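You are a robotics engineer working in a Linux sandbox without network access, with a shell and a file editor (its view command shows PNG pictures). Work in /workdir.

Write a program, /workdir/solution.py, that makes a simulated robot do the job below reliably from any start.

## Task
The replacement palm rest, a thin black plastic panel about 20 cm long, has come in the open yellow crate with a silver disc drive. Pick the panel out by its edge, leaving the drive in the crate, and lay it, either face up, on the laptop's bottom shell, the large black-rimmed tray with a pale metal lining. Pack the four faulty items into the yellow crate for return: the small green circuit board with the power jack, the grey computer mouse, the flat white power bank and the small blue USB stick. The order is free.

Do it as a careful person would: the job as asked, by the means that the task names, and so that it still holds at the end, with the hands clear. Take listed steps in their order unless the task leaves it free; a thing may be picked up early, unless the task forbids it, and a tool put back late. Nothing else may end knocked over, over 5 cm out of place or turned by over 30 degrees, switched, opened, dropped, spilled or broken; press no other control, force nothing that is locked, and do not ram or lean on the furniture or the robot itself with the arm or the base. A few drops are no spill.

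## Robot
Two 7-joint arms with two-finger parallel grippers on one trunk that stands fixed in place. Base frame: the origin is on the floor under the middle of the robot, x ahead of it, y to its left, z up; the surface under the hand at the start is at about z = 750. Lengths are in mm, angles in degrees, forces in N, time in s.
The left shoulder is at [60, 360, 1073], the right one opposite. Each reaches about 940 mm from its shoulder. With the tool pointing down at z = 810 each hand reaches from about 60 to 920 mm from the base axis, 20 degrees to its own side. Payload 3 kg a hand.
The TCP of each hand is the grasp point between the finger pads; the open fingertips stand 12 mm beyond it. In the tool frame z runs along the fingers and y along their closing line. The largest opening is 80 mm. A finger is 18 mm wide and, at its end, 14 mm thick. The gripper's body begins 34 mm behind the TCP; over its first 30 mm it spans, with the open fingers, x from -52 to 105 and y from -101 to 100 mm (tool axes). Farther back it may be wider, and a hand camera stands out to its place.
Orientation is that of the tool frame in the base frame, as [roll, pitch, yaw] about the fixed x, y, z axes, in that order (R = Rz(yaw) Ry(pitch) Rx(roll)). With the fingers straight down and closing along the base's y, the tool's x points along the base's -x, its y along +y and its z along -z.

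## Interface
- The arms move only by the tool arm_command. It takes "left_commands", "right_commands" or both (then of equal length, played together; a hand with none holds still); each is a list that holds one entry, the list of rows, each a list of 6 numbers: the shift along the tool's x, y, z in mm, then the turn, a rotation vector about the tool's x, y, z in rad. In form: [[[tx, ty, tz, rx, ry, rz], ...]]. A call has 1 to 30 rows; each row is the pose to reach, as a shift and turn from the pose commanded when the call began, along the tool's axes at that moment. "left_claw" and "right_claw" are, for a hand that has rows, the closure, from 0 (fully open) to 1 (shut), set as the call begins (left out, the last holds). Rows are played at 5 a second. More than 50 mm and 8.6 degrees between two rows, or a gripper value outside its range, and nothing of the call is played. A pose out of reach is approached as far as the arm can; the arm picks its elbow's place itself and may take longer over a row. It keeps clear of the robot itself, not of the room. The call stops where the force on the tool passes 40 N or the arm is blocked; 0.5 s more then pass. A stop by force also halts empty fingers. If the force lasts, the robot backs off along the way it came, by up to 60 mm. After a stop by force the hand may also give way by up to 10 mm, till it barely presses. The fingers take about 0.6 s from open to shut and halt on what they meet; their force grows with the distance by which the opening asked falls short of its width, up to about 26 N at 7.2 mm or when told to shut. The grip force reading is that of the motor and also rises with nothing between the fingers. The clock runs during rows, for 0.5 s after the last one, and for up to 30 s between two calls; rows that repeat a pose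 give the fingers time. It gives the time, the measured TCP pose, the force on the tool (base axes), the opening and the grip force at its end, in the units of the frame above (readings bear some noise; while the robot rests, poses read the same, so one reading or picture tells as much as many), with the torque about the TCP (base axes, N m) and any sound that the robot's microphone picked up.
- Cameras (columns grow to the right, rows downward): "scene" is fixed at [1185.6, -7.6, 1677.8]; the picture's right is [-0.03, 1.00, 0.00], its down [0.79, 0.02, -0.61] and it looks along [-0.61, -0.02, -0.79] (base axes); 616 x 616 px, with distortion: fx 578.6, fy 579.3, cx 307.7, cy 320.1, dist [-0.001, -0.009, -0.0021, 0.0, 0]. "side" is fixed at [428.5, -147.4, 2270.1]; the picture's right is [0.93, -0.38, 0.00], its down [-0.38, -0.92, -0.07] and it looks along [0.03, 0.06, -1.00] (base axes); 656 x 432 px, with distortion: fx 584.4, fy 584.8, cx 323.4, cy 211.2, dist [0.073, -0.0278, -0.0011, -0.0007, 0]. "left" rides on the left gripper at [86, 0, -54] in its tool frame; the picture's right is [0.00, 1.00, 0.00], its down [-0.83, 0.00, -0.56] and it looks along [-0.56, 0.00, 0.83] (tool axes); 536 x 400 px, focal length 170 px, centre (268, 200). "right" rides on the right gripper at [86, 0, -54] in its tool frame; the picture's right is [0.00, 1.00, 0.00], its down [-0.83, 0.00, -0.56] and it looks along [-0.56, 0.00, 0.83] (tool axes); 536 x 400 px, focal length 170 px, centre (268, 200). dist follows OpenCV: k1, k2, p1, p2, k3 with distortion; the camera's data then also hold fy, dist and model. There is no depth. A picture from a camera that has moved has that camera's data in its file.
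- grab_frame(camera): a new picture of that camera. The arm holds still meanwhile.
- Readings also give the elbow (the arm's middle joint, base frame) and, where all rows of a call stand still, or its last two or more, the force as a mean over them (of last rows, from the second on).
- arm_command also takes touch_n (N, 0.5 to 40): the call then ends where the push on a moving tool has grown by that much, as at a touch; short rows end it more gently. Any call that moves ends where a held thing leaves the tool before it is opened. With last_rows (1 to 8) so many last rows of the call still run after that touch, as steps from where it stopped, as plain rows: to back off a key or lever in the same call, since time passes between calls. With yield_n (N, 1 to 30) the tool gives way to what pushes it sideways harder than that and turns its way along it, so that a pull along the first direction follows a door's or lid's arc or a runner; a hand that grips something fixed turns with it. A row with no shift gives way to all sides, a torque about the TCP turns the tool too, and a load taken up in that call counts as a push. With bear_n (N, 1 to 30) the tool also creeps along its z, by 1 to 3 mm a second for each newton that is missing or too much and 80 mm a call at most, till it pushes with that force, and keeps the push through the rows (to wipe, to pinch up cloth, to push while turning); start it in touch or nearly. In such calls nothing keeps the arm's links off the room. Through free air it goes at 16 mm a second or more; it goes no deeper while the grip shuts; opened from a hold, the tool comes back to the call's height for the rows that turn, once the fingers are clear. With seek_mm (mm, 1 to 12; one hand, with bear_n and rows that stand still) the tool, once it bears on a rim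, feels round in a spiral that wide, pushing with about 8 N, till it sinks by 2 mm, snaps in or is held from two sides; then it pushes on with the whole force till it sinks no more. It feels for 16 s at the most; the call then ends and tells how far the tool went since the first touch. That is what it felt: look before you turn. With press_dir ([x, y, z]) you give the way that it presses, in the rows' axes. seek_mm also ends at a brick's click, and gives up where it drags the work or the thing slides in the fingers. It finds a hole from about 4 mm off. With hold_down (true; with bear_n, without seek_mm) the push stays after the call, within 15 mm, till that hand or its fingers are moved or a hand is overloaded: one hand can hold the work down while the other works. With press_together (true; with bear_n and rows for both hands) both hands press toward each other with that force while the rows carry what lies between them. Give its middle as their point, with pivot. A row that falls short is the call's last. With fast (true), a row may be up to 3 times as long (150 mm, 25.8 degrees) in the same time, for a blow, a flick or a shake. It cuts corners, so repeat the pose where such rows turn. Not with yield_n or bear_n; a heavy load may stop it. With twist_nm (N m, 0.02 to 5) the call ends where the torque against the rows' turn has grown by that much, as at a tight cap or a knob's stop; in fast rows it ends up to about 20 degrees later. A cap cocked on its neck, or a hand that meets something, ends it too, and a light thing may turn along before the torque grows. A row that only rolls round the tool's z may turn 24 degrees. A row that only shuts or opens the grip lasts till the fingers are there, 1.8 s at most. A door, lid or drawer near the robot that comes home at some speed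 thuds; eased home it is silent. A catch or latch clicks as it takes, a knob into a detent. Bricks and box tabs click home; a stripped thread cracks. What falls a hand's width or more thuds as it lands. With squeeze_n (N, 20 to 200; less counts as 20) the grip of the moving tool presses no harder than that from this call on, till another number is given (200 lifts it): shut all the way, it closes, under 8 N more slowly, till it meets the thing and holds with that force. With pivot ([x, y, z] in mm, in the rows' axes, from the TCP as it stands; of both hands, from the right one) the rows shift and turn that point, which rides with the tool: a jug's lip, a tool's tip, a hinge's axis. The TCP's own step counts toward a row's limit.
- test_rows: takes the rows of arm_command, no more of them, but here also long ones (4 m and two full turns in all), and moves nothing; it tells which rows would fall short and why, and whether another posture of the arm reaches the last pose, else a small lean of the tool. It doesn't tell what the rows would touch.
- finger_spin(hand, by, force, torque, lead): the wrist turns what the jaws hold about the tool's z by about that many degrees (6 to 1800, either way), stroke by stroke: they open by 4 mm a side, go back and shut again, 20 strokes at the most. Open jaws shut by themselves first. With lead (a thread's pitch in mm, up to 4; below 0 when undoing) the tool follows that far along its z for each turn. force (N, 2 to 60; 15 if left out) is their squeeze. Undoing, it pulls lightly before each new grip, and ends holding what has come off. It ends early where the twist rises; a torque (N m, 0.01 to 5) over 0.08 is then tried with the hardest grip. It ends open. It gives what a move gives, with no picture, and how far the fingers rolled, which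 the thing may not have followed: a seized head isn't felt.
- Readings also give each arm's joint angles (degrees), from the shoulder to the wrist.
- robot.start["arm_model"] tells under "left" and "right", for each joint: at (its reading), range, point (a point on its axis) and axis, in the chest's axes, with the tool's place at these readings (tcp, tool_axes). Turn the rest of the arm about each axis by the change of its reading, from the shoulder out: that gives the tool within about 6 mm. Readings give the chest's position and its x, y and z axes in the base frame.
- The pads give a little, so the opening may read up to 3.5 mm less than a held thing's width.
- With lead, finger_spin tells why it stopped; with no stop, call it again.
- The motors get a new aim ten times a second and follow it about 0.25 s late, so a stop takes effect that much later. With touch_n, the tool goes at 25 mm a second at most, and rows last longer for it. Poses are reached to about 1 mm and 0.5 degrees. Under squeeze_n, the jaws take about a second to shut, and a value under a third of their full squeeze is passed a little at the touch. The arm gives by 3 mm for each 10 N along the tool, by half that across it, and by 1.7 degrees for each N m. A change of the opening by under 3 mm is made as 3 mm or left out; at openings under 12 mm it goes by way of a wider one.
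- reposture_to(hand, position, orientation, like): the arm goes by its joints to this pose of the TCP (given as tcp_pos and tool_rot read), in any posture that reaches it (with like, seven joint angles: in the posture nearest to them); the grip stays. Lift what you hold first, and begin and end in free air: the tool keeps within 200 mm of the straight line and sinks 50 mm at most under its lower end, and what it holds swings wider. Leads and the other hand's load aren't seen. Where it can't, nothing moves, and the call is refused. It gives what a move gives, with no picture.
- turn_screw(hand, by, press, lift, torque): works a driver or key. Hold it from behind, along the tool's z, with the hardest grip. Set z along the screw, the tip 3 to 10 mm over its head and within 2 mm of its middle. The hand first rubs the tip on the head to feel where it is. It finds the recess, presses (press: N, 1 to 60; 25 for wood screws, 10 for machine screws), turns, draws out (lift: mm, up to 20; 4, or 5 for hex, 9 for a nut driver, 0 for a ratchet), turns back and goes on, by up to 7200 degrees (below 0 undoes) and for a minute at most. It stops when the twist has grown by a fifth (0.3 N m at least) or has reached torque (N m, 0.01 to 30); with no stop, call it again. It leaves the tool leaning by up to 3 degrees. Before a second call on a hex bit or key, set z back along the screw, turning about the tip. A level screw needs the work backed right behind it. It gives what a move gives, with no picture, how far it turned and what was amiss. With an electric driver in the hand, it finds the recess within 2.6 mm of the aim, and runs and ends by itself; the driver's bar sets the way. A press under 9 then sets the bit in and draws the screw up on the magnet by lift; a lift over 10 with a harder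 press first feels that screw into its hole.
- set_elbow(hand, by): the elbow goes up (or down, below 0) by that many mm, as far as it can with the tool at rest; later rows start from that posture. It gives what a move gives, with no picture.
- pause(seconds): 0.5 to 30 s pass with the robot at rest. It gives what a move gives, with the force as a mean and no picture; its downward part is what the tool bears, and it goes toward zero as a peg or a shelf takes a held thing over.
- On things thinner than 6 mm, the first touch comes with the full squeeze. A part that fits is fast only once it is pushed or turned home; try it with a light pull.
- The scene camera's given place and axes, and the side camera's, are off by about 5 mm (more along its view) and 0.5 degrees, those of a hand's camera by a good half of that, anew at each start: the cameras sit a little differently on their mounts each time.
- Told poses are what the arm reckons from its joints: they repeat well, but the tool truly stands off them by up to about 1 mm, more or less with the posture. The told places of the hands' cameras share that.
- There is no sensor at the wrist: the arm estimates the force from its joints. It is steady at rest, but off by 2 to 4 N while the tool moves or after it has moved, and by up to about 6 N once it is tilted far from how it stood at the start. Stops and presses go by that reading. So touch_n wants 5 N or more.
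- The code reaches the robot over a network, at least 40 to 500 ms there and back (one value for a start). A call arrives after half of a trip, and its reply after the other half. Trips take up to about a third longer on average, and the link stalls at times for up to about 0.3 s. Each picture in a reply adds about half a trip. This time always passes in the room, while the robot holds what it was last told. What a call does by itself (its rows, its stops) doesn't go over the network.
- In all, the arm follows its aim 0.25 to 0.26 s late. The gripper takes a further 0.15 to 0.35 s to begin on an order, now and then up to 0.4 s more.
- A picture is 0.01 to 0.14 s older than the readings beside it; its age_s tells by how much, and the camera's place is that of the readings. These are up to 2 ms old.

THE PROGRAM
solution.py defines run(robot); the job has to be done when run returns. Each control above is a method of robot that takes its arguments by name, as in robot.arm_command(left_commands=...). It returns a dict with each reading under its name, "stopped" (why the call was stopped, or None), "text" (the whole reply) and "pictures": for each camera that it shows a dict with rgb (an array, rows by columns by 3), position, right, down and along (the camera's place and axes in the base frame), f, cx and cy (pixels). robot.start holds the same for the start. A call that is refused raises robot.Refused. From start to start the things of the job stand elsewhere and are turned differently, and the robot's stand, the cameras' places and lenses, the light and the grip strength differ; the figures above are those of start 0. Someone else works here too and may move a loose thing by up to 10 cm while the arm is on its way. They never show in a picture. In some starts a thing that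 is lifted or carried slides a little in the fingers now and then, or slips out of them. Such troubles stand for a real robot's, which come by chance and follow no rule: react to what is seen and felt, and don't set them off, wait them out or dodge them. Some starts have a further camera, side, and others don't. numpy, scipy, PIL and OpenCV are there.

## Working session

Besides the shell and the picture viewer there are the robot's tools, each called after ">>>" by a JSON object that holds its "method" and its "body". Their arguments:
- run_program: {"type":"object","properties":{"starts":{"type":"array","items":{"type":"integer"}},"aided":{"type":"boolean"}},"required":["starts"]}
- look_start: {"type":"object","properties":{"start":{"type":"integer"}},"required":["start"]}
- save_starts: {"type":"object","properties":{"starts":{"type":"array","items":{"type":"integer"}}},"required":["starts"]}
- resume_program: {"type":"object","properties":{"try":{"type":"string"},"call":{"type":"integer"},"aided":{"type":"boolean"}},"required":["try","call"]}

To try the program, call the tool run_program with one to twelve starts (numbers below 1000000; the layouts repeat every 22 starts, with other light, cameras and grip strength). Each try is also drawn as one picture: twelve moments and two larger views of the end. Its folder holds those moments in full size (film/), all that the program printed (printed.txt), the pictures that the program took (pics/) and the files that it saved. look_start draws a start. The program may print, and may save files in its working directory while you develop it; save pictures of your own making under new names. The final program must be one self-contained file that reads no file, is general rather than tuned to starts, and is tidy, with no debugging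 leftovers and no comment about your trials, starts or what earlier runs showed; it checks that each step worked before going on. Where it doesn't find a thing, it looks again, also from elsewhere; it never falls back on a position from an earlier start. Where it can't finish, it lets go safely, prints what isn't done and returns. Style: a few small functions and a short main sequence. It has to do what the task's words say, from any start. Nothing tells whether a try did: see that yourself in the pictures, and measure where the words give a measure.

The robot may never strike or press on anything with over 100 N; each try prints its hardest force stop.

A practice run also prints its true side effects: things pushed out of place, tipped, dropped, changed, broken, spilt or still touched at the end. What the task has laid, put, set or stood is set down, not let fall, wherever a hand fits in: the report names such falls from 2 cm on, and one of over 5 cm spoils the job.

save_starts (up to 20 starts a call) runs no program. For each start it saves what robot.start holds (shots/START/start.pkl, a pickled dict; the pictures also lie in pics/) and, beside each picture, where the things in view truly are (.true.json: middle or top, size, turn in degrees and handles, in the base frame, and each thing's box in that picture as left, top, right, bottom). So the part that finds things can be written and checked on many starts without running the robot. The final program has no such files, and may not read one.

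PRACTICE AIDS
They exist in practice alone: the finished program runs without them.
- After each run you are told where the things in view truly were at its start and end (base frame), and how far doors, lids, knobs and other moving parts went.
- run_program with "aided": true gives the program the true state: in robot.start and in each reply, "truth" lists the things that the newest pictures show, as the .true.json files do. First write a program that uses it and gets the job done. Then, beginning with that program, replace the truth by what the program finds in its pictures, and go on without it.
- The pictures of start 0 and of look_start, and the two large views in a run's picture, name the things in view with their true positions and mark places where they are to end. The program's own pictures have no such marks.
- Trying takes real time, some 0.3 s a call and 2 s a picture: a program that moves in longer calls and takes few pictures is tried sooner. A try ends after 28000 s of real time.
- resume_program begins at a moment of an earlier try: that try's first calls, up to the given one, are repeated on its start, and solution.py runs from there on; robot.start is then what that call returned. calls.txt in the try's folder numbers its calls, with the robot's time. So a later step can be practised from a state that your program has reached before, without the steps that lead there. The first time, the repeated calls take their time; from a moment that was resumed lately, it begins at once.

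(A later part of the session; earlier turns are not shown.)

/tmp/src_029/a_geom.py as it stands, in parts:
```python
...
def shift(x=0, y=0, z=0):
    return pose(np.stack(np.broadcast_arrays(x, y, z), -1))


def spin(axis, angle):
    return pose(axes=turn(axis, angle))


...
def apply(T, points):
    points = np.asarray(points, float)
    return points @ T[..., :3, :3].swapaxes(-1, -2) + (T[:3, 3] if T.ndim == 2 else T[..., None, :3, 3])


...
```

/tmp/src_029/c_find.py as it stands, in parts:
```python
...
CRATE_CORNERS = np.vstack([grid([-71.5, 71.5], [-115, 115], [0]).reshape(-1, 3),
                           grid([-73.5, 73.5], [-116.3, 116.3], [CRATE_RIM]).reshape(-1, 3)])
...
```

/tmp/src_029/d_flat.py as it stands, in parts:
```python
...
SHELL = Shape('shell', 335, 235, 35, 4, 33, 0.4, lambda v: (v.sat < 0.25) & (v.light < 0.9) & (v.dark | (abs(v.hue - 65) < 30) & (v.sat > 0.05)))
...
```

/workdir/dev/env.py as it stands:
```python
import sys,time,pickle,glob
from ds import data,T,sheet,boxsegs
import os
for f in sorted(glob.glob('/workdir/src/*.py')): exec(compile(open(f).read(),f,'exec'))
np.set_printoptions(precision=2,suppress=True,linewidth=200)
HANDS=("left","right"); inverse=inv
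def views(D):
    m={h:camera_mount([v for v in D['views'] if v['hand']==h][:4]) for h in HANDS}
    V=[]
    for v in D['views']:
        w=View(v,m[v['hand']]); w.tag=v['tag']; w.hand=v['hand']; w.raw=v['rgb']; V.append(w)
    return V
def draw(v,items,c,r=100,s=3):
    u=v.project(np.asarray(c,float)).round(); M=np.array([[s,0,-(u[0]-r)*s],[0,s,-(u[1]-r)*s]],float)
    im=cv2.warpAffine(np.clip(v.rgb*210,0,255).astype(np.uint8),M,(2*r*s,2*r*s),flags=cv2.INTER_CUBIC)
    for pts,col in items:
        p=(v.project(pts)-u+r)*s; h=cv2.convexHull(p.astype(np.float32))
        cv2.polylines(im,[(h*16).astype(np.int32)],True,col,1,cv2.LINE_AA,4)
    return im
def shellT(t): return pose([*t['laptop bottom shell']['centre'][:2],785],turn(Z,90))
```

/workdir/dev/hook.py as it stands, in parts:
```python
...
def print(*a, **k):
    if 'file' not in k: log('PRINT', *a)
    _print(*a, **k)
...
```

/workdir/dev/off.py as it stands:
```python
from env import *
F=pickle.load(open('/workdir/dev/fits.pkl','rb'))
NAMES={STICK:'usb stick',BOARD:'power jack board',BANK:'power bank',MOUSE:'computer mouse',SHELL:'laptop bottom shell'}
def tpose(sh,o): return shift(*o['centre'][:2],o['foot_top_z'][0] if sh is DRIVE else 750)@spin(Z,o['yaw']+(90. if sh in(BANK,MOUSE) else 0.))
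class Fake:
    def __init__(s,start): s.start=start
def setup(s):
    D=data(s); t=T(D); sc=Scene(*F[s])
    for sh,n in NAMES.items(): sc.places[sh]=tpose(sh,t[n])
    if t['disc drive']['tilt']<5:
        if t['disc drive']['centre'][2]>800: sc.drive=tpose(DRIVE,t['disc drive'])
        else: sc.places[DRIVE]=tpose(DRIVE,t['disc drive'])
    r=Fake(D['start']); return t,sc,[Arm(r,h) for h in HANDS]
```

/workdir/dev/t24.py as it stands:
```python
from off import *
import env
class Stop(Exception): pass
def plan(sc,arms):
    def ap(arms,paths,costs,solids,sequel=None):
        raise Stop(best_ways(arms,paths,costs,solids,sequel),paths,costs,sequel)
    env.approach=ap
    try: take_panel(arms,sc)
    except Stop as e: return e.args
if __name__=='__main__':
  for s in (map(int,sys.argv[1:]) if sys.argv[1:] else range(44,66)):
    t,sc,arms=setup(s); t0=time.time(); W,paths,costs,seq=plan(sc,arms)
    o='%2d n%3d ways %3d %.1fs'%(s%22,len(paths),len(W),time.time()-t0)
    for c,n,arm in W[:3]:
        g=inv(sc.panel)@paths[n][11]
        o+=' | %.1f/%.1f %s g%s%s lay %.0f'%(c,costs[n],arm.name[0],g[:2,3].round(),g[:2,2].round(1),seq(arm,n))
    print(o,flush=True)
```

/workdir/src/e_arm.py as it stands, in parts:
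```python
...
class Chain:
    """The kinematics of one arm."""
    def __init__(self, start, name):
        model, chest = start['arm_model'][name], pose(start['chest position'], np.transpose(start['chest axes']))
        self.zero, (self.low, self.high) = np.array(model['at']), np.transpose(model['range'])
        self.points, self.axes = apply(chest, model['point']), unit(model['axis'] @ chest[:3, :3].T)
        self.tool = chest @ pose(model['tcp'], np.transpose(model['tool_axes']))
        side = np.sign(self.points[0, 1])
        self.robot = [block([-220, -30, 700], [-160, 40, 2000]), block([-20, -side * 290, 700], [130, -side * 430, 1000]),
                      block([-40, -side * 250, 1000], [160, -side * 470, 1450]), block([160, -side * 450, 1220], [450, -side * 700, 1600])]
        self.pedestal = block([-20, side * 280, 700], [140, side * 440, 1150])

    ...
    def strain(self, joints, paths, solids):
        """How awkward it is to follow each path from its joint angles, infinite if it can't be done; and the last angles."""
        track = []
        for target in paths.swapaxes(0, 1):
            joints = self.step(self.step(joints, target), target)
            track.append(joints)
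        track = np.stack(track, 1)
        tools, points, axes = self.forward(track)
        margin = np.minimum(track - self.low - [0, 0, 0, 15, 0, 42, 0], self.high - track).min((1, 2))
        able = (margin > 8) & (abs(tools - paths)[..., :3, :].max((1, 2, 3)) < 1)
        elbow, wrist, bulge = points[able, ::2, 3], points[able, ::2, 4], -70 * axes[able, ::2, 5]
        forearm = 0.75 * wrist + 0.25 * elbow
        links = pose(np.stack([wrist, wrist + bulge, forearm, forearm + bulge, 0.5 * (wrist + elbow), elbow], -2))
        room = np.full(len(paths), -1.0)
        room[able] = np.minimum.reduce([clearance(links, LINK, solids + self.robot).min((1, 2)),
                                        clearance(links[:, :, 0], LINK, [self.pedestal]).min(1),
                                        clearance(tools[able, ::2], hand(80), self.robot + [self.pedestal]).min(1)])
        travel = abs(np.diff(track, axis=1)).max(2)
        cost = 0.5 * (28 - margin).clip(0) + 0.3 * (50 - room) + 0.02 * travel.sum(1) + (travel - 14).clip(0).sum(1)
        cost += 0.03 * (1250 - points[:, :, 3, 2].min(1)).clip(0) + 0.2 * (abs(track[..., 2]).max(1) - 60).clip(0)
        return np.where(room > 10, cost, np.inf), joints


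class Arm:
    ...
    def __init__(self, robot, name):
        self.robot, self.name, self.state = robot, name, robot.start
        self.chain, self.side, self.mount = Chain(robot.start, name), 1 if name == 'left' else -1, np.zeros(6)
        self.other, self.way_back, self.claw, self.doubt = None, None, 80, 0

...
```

View /workdir/start0/pics/000_scene.png

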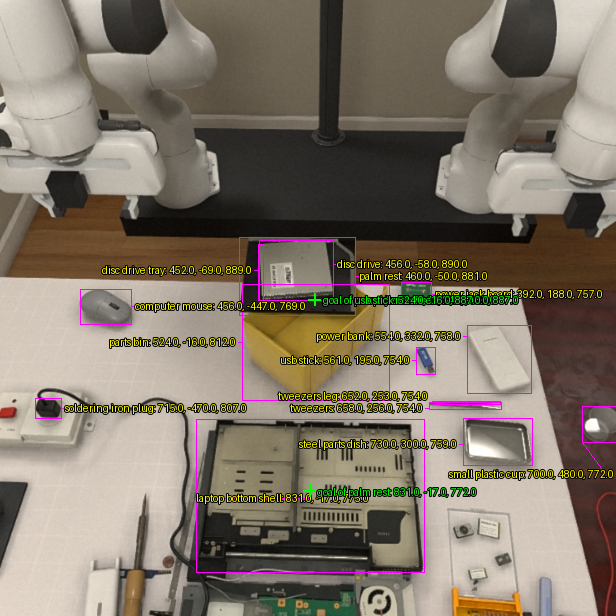

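```bash
cd /workdir; python - <<'E'
s=open('src/e_arm.py').read()
s=s.replace("        side = np.sign(self.points[0, 1])\n","        self.side = side = np.sign(self.points[0, 1])\n")
s=s.replace("-70 * axes[able, ::2, 5]","-70 * self.side * axes[able, ::2, 5]")
s=s.replace("self.chain, self.side, self.mount = Chain(robot.start, name), 1 if name == 'left' else -1, np.zeros(6)\n        self.other, self.way_back, self.claw, self.doubt = None, None, 80, 0",
"self.chain, self.mount = Chain(robot.start, name), np.zeros(6)\n        self.side, self.other, self.way_back, self.claw, self.doubt = self.chain.side, None, None, 80, 0")
open('src/e_arm.py','w').write(s)
E
cd dev; python t24.py 44 46 48 50 52 54 56 58 60 62 64 > /tmp/a & python t24.py 45 47 49 51 53 55 57 59 61 63 65 >/tmp/b; wait; cat /tmp/a /tmp/b | sort -n | cut -c1-120; cat t14.py
```

```text
 0 n1126 ways  52 10.9s | 32.4/16.8 l g[-45.  90.][ 0.2 -1. ] lay 0 | 33.3/21.1 l g[-45.  90.][-0. -1.] lay 0 | 33.4/14.
 1 n142 ways   8 1.3s | 8.7/2.9 r g[ -0. -90.][-0.3  0.9] lay 0 | 10.2/2.4 r g[ 15. -90.][-0.2  1. ] lay 0 | 11.1/1.5 r 
 2 n2747 ways  79 12.3s | 18.2/11.4 l g[78. 75.][-0.9 -0.5] lay 2 | 21.8/8.7 l g[30. 90.][-0.5 -0.9] lay 5 | 24.2/6.4 l 
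 3 n3093 ways  27 20.8s | 32.4/14.3 l g[77. 90.][-0.9 -0.3] lay 0 | 33.5/17.0 l g[78. 75.][-0.9 -0.3] lay 0 | 33.8/18.4 
 4 n2066 ways  53 23.1s | 37.9/14.5 l g[-0. 90.][-0. -1.] lay 0 | 38.5/15.4 l g[15. 90.][-0. -1.] lay 0 | 38.9/13.9 l g[
 5 n3016 ways  23 7.0s | 21.1/12.6 l g[78. 75.][-1.  0.] lay 0 | 25.4/10.2 l g[75. 90.][ 0.2 -1. ] lay 0 | 26.1/8.7 l g[
 6 n1355 ways   9 4.9s | 19.7/12.4 r g[ 15. -90.][-0.2  1. ] lay 1 | 24.1/11.3 r g[ 30. -90.][-0.2  1. ] lay 7 | 25.3/12
 7 n3431 ways  11 5.7s | 18.4/11.6 r g[78. 75.][-1. -0.] lay 0 | 18.5/11.6 l g[78. 75.][-1. -0.] lay 0 | 47.1/10.8 r g[7
 8 n3514 ways  29 7.1s | 17.8/6.9 l g[15. 90.][-0.3 -0.9] lay 0 | 17.9/5.5 l g[15. 90.][-0.2 -1. ] lay 0 | 18.2/6.4 l g[
 9 n3830 ways  95 36.9s | 34.8/14.8 l g[-15.  90.][ 0.3 -0.9] lay 1 | 35.8/13.9 l g[ 0. 90.][ 0.3 -0.9] lay 4 | 36.0/15.
10 n390 ways  29 5.6s | 2.5/0.9 r g[ 77. -15.][-1. -0.] lay 0 | 2.6/0.9 r g[ 15. -90.][0. 1.] lay 0 | 2.8/0.9 l g[78. 15
11 n254 ways  37 4.4s | 1.9/0.0 r g[ 0. 90.][-0. -1.] lay 0 | 2.8/0.9 r g[15. 90.][-0. -1.] lay 0 | 2.8/0.9 r g[-15.  90
12 n294 ways  42 5.1s | 1.5/0.0 r g[ 0. 90.][-0. -1.] lay 0 | 2.4/0.9 r g[15. 90.][-0. -1.] lay 0 | 2.4/0.9 r g[-15.  90
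13 n2098 ways   9 3.6s | 17.6/13.3 r g[ 30. -90.][-0.3  0.9] lay 0 | 20.5/12.8 r g[ 45. -90.][-0.2  1. ] lay 0 | 21.5/11
14 n1518 ways  57 12.6s | 25.6/8.8 l g[30. 90.][-0.5 -0.9] lay 8 | 27.6/6.6 l g[15. 90.][-0.3 -0.9] lay 4 | 28.2/9.7 l g
15 n284 ways  32 3.9s | 2.5/0.9 l g[78.  0.][-1. -0.] lay 0 | 2.6/0.9 r g[78.  0.][-1. -0.] lay 0 | 3.3/1.7 l g[ 78. -15
16 n178 ways  30 4.1s | 1.4/0.0 l g[77.  0.][-1.  0.] lay 0 | 1.7/0.0 r g[77. -0.][-1.  0.] lay 0 | 2.3/0.9 l g[ 77. -15
17 n1601 ways  15 6.4s | 32.6/25.6 r g[ 77. -90.][-0.8  0.6] lay 0 | 33.7/24.9 r g[ 77. -90.][-1.   0.2] lay 0 | 35.7/23
18 n601 ways  11 6.5s | 44.1/25.4 r g[-75. -90.][-0.3  0.9] lay 0 | 47.7/32.1 r g[-75. -90.][-0.3  0.9] lay 0 | 51.9/35.
19 n300 ways  43 13.8s | 5.2/3.6 l g[77. 60.][-1. -0.] lay 0 | 6.9/2.7 l g[78. 45.][-1. -0.] lay 2 | 8.3/3.6 r g[ 77. -6
20 n3093 ways  11 14.4s | 27.3/14.3 l g[78. 75.][-1.  -0.2] lay 0 | 28.3/16.7 l g[78. 75.][-0.9 -0.3] lay 4 | 28.7/17.5 
21 n2929 ways  55 9.9s | 9.6/4.7 l g[ 0. 90.][-0.3 -0.9] lay 0 | 11.8/5.1 l g[30. 90.][-0.2 -1. ] lay 0 | 12.6/4.2 l g[1
from off import *
for s in (map(int,sys.argv[1:]) if sys.argv[1:] else range(44,66)):
    t,sc,arms=setup(s)
    if s%22 not in (1,10,15,16,19): sc.places.pop(DRIVE,None); sc.packed[DRIVE]=DRIVE.solid(shift(z=4))
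    print('layout',s%22)
    for sh in ITEMS:
        t0=time.time(); paths,costs,widths=pack_paths(sc,sh); t1=time.time()
        W=best_ways(arms,paths,costs,sc.solids())
        if not W: print('  ',sh.name,'NONE',min(costs),'drag',len(best_ways(arms,*drag_paths(sc,sh),sc.solids()))); continue
        c,n,arm,q=W[0]; P=paths[n]; g=inv(sc.places[sh])@P[8]
        o='   %-9s %.0f/%.0f/%.0f w%d grip x %3.0f pitch %3.0f %s t %.1f %.1f'%(sh.name[:7]+' '+arm.name[0],c,costs[n],min(costs),widths[n],(inv(g)[0,3]),np.degrees(np.arcsin(g[2,0])),'R' if q is not None else ' ',t1-t0,time.time()-t1)
        L=inv(sc.crate)@P[-1]; I=L@inv(g)
        o+=' | turn %3.0f tool %s pitch %.0f tilt %.0f'%(norm(offset(P[8],P[-1])[3:]),L[:3,3].round(),np.degrees(np.arcsin(L[2,0])),np.degrees(np.arccos(min(1,I[2,2]))))
        o+=' room %.0f'%min(clearance(path_through(P[11:26],5,2),hand(widths[n]),sc.solids(but=sh)).min(),clearance(path_through(P[11:26],5,2)@inv(g),[sh.solid(np.eye(4))],sc.solids(but=sh)).min())
        lv=level_under(apply(I,grid([-1,0,1],[-1,0,1],[0]).reshape(-1,3)*sh.solid(I)[1]),sc.packed.values()).max()
        sc.packed[sh]=sh.solid(shift(*I[:2,3],lv)@spin(Z,np.degrees(np.arctan2(I[1,0],I[0,0]))))
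        print(o,flush=True); del sc.places[sh]
```

```bash
cd /workdir/dev; cat > t28.py <<'E'
from t24 import *
def synth(k):
    r=np.random.default_rng(k); t,sc,arms=setup(44)
    sx,sy=r.choice([681,731,781,831,881]),r.choice([-67,-17,33,83]); mv=shift(sx-831,sy+17)
    sc.panel,sc.drive=mv@sc.panel,mv@sc.drive; sc.places={SHELL:mv@sc.places[SHELL]}
    while True:
        sc.crate=shift(sc.panel[0,3]+r.uniform(-25,100),sc.panel[1,3]+r.uniform(-100,60),750)@spin(Z,r.uniform(0,360))
        p=apply(inv(sc.crate),sc.panel[:3,3]); xs=apply(sc.crate,CRATE_CORNERS)[:,0]
        if abs(p[0])<70 and abs(p[1])<105 and xs.max()<sx-125 and xs.min()>sx-500: break
    return sc,arms,(sx,sy)
if __name__=='__main__':
  for k in (range(int(sys.argv[1]),60,2) if len(sys.argv)==2 else map(int,sys.argv[2:])):
    sc,arms,sh=synth(k); t0=time.time(); W,paths,costs,seq=plan(sc,arms)
    o='%2d shell %d %d crate %s yaw %4.0f n%4d ways %3d %.0fs'%(k,*sh,(sc.crate-sc.panel)[:2,3].round(),np.degrees(np.arctan2(sc.crate[1,0],sc.crate[0,0])),len(paths),len(W),time.time()-t0)
    for c,n,arm in W[:1]:
        g=inv(sc.panel)@paths[n][11]
        o+=' | %.0f/%.0f %s g%s%s lay %.0f'%(c,costs[n],arm.name[0],g[:2,3].round(),g[:2,2].round(1),seq(arm,n))
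    print(o,flush=True)
E
timeout 570 python t28.py 0 > /tmp/a & timeout 570 python t28.py 1 >/tmp/b; wait; cat /tmp/a /tmp/b | sort -n
```

```text
 0 shell 881 33 crate [  9. -93.] yaw    6 n3500 ways  31 36s | 46/20 l g[78. 75.][-0.8 -0.6] lay 19
 1 shell 781 33 crate [ 14. -32.] yaw  -62 n1426 ways  16 5s | 21/9 l g[30. 90.][-0.5 -0.9] lay 4
 2 shell 881 -17 crate [12. 30.] yaw   33 n1576 ways 172 24s | 53/23 r g[ 45. -90.][-0.5  0.9] lay 17
 3 shell 881 -67 crate [ 5. 28.] yaw -150 n1124 ways  41 16s | 54/22 r g[ 75. -90.][-0.5  0.9] lay 15
 4 shell 831 83 crate [39. 56.] yaw   29 n1667 ways 110 27s | 52/23 r g[ 78. -90.][-0.9  0.5] lay 19
 5 shell 831 83 crate [ 76. -18.] yaw  103 n2157 ways  17 6s | 10/5 l g[-30.  90.][-0.2 -1. ] lay 0
 6 shell 781 33 crate [ 18. -41.] yaw  135 n2237 ways  15 9s | 25/16 l g[78. 90.][-1.  -0.2] lay 0
 7 shell 881 33 crate [87. 24.] yaw   81 n1618 ways  11 7s | 20/15 l g[-45.  90.][-0. -1.] lay 0
 8 shell 831 -17 crate [ 22. -83.] yaw  172 n3739 ways  79 46s | 45/19 l g[68. 90.][-0.9 -0.3] lay 8
 9 shell 781 83 crate [11. -3.] yaw  -80 n1239 ways   9 3s | 17/7 l g[-30.  90.][-0.3 -0.9] lay 0
10 shell 831 83 crate [ 39. -78.] yaw -112 n3340 ways  12 6s | 8/2 l g[ 0. 90.][-0. -1.] lay 0
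11 shell 681 -67 crate [37. -4.] yaw   10 n 407 ways   2 4s | 55/34 r g[ 75. -90.][0. 1.] lay 0
12 shell 831 -17 crate [ 19. -63.] yaw -119 n3284 ways  12 6s | 10/4 l g[-15.  90.][-0. -1.] lay 0
13 shell 881 83 crate [82. 30.] yaw   94 n1830 ways  36 17s | 31/15 r g[ 75. -90.][-0.2  1. ] lay 11
14 shell 681 83 crate [20. 12.] yaw  -50 n1715 ways   5 3s | 22/15 r g[ 60. -90.][-0.3  0.9] lay 0
15 shell 881 33 crate [ 77. -45.] yaw   16 n1723 ways  10 21s | 50/26 r g[-78. -90.][ 1. -0.] lay 3
16 shell 781 33 crate [61. 53.] yaw   -5 n2056 ways  32 19s | 40/23 r g[ 78. -90.][-0.9  0.3] lay 8
17 shell 831 83 crate [  2. -38.] yaw  154 n2595 ways  45 17s | 32/18 l g[78. 75.][-0.9 -0.3] lay 0
18 shell 881 -17 crate [ 65. -55.] yaw   30 n1834 ways  29 27s | 49/14 l g[-45.  90.][ 0.5 -0.9] lay 12
19 shell 781 -17 crate [ 91. -56.] yaw   22 n2599 ways  42 33s | 50/26 l g[78. 90.][-0.9 -0.5] lay 13
20 shell 881 -17 crate [ 33. -81.] yaw -172 n3664 ways  60 47s | 53/20 l g[77. 75.][-0.8 -0.6] lay 23
21 shell 731 83 crate [51. 14.] yaw   32 n 859 ways  58 14s | 50/35 r g[ 78. -90.][-0.5  0.9] lay 9
22 shell 831 -17 crate [32. 58.] yaw  -53 n2035 ways  21 9s | 23/13 r g[ 15. -90.][-0.2  1. ] lay 3
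23 shell 681 33 crate [ 55. -79.] yaw   41 n3714 ways  26 7s | 17/11 l g[78. 45.][-1.  0.] lay 0
24 shell 731 -17 crate [26. -8.] yaw -178 n 925 ways  29 14s | 40/18 l g[ 0. 90.][-0. -1.] lay 0
25 shell 781 -67 crate [-25. -69.] yaw   -3 n4158 ways  62 12s | 21/12 r g[77. 30.][-1.   0.2] lay 0
26 shell 881 -17 crate [ 77. -12.] yaw -132 n1522 ways  70 20s | 27/15 l g[-45.  81.][-0. -1.] lay 7
27 shell 681 33 crate [ -0. -53.] yaw  -20 n2286 ways   4 6s | 26/16 r g[78. 75.][-1.  0.] lay 0
28 shell 831 83 crate [ 94. -15.] yaw  -77 n2634 ways  18 7s | 10/5 l g[-30.  90.][-0.2 -1. ] lay 0
29 shell 881 -67 crate [ 38. -17.] yaw   95 n1972 ways 113 43s | 15/8 r g[-45.  90.][ 0.2 -1. ] lay 0
30 shell 681 -67 crate [ 29. -85.] yaw -147 n3668 ways  79 11s | 18/10 r g[78. 30.][-1.  0.] lay 0
31 shell 781 83 crate [-17.   8.] yaw  170 n1312 ways   3 3s | 24/17 l g[78.  0.][-0.9 -0.3] lay 0
32 shell 881 -67 crate [ 47. -40.] yaw  116 n2134 ways  95 32s | 17/8 r g[-45.  81.][-0. -1.] lay 0
33 shell 881 -17 crate [46. 45.] yaw   92 n1788 ways  12 7s | 20/13 r g[ 60. -90.][-0.2  1. ] lay 3
34 shell 681 -67 crate [ 84. -61.] yaw -126 n3543 ways 113 12s | 19/7 l g[45. 90.][-0.2 -1. ] lay 0
35 shell 681 -17 crate [32. 50.] yaw  -19 n 949 ways  18 6s | 36/19 r g[ 30. -90.][-0.3  0.9] lay 0
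36 shell 731 -67 crate [25. 43.] yaw  145 n1759 ways  11 4s | 22/15 r g[ 60. -90.][-0.2  1. ] lay 0
37 shell 681 33 crate [ 58. -89.] yaw -107 n3504 ways  13 6s | 12/8 l g[30. 90.][-0.5 -0.9] lay 0
38 shell 731 -17 crate [ 6. 15.] yaw -132 n1267 ways   6 3s | 18/10 l g[75. 90.][-0.2 -1. ] lay 3
39 shell 881 33 crate [47. 27.] yaw   54 n 727 ways  47 14s | 43/25 r g[-78. -90.][ 1. -0.] lay 0
40 shell 781 33 crate [61. 48.] yaw  171 n1334 ways   8 14s | 50/30 r g[ 75. -90.][-0.6  0.8] lay 16
41 shell 831 83 crate [ 50. -46.] yaw -136 n2902 ways  16 7s | 15/10 l g[ 0. 90.][-0. -1.] lay 0
42 shell 681 83 crate [30. 37.] yaw -109 n1238 ways  22 6s | 27/15 r g[ 60. -90.][-0.3  0.9] lay 0
43 shell 781 33 crate [ 48. -64.] yaw  -89 n3016 ways   9 4s | 9/4 l g[15. 90.][-0.2 -1. ] lay 0
44 shell 831 -67 crate [  7. -35.] yaw  -11 n 688 ways  12 10s | 64/24 l g[78. 90.][-0.9 -0.5] lay 20
45 shell 881 33 crate [41. 22.] yaw  -68 n1751 ways  52 16s | 30/19 r g[-75. -90.][-0.2  1. ] lay 7
46 shell 781 83 crate [ 72. -18.] yaw  -91 n2967 ways  11 4s | 8/4 l g[15. 90.][-0.2 -1. ] lay 0
47 shell 681 33 crate [ 69. -26.] yaw   37 n1272 ways   4 10s | 35/16 l g[-30.  90.][-0.3 -0.9] lay 0
48 shell 681 -17 crate [ 49. -18.] yaw -110 n1828 ways   9 3s | 14/9 l g[60. 90.][-0.3 -0.9] lay 0
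49 shell 681 -17 crate [ 49. -37.] yaw -135 n2635 ways  12 6s | 20/13 l g[78. 75.][-1.  0.] lay 0
50 shell 831 83 crate [5. 4.] yaw   23 n2048 ways   7 4s | 30/17 l g[78. 75.][-0.9 -0.3] lay 0
51 shell 731 83 crate [ 13. -59.] yaw   80 n2737 ways  14 5s | 11/5 l g[ 0. 90.][-0.3 -0.9] lay 0
52 shell 881 33 crate [ 47. -17.] yaw    2 n 441 ways   0 6s
53 shell 831 -67 crate [61. 60.] yaw  -83 n1994 ways   8 5s | 21/12 r g[ 15. -90.][-0.2  1. ] lay 5
54 shell 731 -67 crate [ 40. -87.] yaw -152 n3773 ways  94 13s | 20/11 r g[78. 60.][-1.  0.] lay 0
55 shell 881 83 crate [ 84. -65.] yaw   83 n2947 ways  51 16s | 12/7 l g[-45.  81.][-0. -1.] lay 0
56 shell 731 33 crate [ 43. -62.] yaw -142 n3363 ways  27 6s | 19/12 l g[78. 60.][-1.  0.] lay 0
57 shell 681 33 crate [34. 35.] yaw  123 n1808 ways   5 3s | 22/14 r g[ 45. -90.][-0.3  0.9] lay 0
58 shell 781 -17 crate [ 85. -61.] yaw   75 n3030 ways  12 4s | 9/5 l g[15. 90.][-0.2 -1. ] lay 0
59 shell 831 33 crate [ -2. -74.] yaw    2 n3163 ways  37 31s | 36/17 l g[78. 75.][-0.9 -0.3] lay 3
```

```bash
cd /workdir; ls; ls src dev; wc -l src/*.py; cat mk; cat dev/hook.py
```

```text
dev
mk
pics
runs
shots
solution.py
src
start0
v
dev:
d.py
ds.py
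e1.py
e2.py
env.py
expA.py
expB.py
fits.pkl
hook.py
lg
lib0.py
mont.py
mounts.pkl
off.py
rv.py
t1.py
t10.py
t11.py
t12.py
t13.py
t14.py
t15.py
t16.py
t17.py
t18.py
t19.py
t2.py
t20.py
t21.py
t22.py
t23.py
t24.py
t25.py
t26.py
t27.py
t28.py
t3.py
t4.py
t5.py
t6.py
t6.txt
t7.py
t8.py
t9.py
tab.py
vis.py

src:
a_geom.py
b_view.py
c_find.py
d_flat.py
e_arm.py
f_panel.py
g_pack.py
h_main.py
  120 src/a_geom.py
   61 src/b_view.py
  195 src/c_find.py
  104 src/d_flat.py
  247 src/e_arm.py
  222 src/f_panel.py
  155 src/g_pack.py
  215 src/h_main.py
 1319 total
#!/bin/bash
cd /workdir; cat "$@" > solution.py


# ======== development hook
import time as _time, pickle as _pickle, traceback as _tb
np.set_printoptions(precision=1, suppress=True, linewidth=200)
_L = open('log.txt', 'w'); _T0 = _time.time(); _S = {'truth': {}, 'n': 0, 'time': 0, 'pic': 0}
def log(*a): print('%6.1f %4.0f #%d' % (_S['time'], _time.time() - _T0, _S['n']), *a, file=_L, flush=True)
def _p(T): return np.r_[T[:3, 3], Rotation.from_matrix(T[:3, :3]).as_euler('xyz', degrees=True)]
_N = {'USB stick': 'usb stick', 'circuit board': 'power jack board', 'power bank': 'power bank', 'mouse': 'computer mouse', 'shell': 'laptop bottom shell', 'drive': 'disc drive'}
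def _tr(n):
    t = _S['truth'].get(n); return t and (t['centre'], t.get('yaw'), t.get('tilt'))
def _inhand(o, h):
    T = pose(np.array(o[h + '_tcp_pos']), Rotation.from_euler('xyz', o[h + '_tool_rot'], degrees=True).as_matrix())
    if o[h + '_finger_force'] < 8 or o[h + '_gripper_width'] < 3: _S[h] = None; return
    c = [(norm(np.subtract(t['centre'], T[:3, 3])), t) for t in o.get('truth', []) if t['name'] in ('palm rest', 'usb stick', 'power jack board', 'power bank', 'computer mouse')]
    if not c: return
    t = min(c, key=lambda x: x[0])[1]; r = apply(inv(T), t['centre'])
    if _S.get(h) is None or norm(r - _S[h]) > 2.5: log('      INHAND', t['name'], r, 'tilt', t['tilt']); _S[h] = r
class _Rob:
    def __init__(s, r): s.r = r; s.start = r.start; s.Refused = r.Refused; s.see(r.start)
    def see(s, o):
        for t in o.get('truth', []) or []:
            old = _S['truth'].get(t['name'])
            if old and 'centre' in t and norm(np.subtract(old['centre'], t['centre'])) > 2.5 and (t['centre'][2] < 905 or 'drive' in t['name']): log('      truth moved', t['name'], old['centre'], '->', t['centre'], t.get('yaw'), t.get('tilt'))
            if old and 'drive' in t['name'] and abs(old.get('now', 0) - t.get('now', 0)) > 0.3: log('      TRAY', t['name'], t['now'])
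            _S['truth'][t['name']] = t
    def __getattr__(s, name):
        def f(**k):
            try: o = getattr(s.r, name)(**k)
            except s.r.Refused as e: log('    REFUSED', name, str(e)[:200]); raise
            _S['n'] += 1; _S['time'] = o.get('time', _S['time']); s.see(o)
            h = k.get('hand') or ('left' if 'left_commands' in k else 'right')
            if name in ('arm_command', 'reposture_to'):
                log('     ', name[:3], h[0], len(k.get(h + '_commands', [[]])[0]), np.array(o[h + '_tcp_pos']), np.array(o[h + '_tool_rot']).round(), 'w', o[h + '_gripper_width'], 'F', o[h + '_contact_force'], 'q', np.array(o[h + '_joint angles']).round().astype(int), 'like %s' % np.round(k['like']) if 'like' in k else '', o['stopped'] or '')
                _inhand(o, h)
            elif name == 'grab_frame': _S['pic'] += 1
            else: log('     ', name, k)
            return o
        return f
def _wrap(name, show):
    g = globals(); f = g[name]
    def w(*a, **k):
        r = f(*a, **k); log(name, show(a, r)); return r
    g[name] = w
_wrap('find_crate', lambda a, r: (_p(r[0]), round(r[1], 1), _tr('parts bin')))
_wrap('find_panel', lambda a, r: (_p(r[0] @ shift(z=6.5)), round(r[1], 1), _tr('palm rest')))
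_wrap('find_shape', lambda a, r: (a[1].name, _p(r[0])[[0, 1, 2, 5]], round(float(r[1]), 2), _tr(_N.get(a[1].name, 'palm rest')), 'pic', _S['pic']))
_wrap('find_flat_panel', lambda a, r: (_p(r[0])[[0, 1, 2, 5]], round(float(r[1]), 2), _tr('palm rest'), 'pic', _S['pic']))
_wrap('find_fallen_panel', lambda a, r: (_p(r[0] @ shift(z=6.5)), round(r[1], 1), _tr('palm rest'), 'pic', _S['pic']))
_wrap('see_packed', lambda a, r: (a[2].name, r))
_wrap('take_panel', lambda a, r: (r[1][:2, 3], r[1][:2, 2]))
_wrap('pick', lambda a, r: (r[0].name, a[2].width, offset(a[1].places[a[2]] @ DOWN, r[0].pose)))
_wrap('camera_mount', lambda a, r: r)
_wrap('best_ways', lambda a, r: (len(a[1]), len(r), r and (round(r[0][0], 1), round(float(a[2][r[0][1]]), 1), r[0][2].name)))
_fc = fit_crate
def fit_crate(v, g):
    r = _fc(v, g)
    if len(v) == 1: log('fit_crate', offset(g, r[0]), round(r[1], 1), _p(r[0])[[0, 1, 5]], _tr('parts bin'))
    return r
_print = print
def print(*a, **k):
    if 'file' not in k: log('PRINT', *a)
    _print(*a, **k)
_run = run
def run(robot):
    try: _run(_Rob(robot))
    except Exception: log(_tb.format_exc()); _print(_tb.format_exc()[-600:])
    _print('sim %.0f s, real %.0f s' % (_S['time'], _time.time() - _T0))
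```

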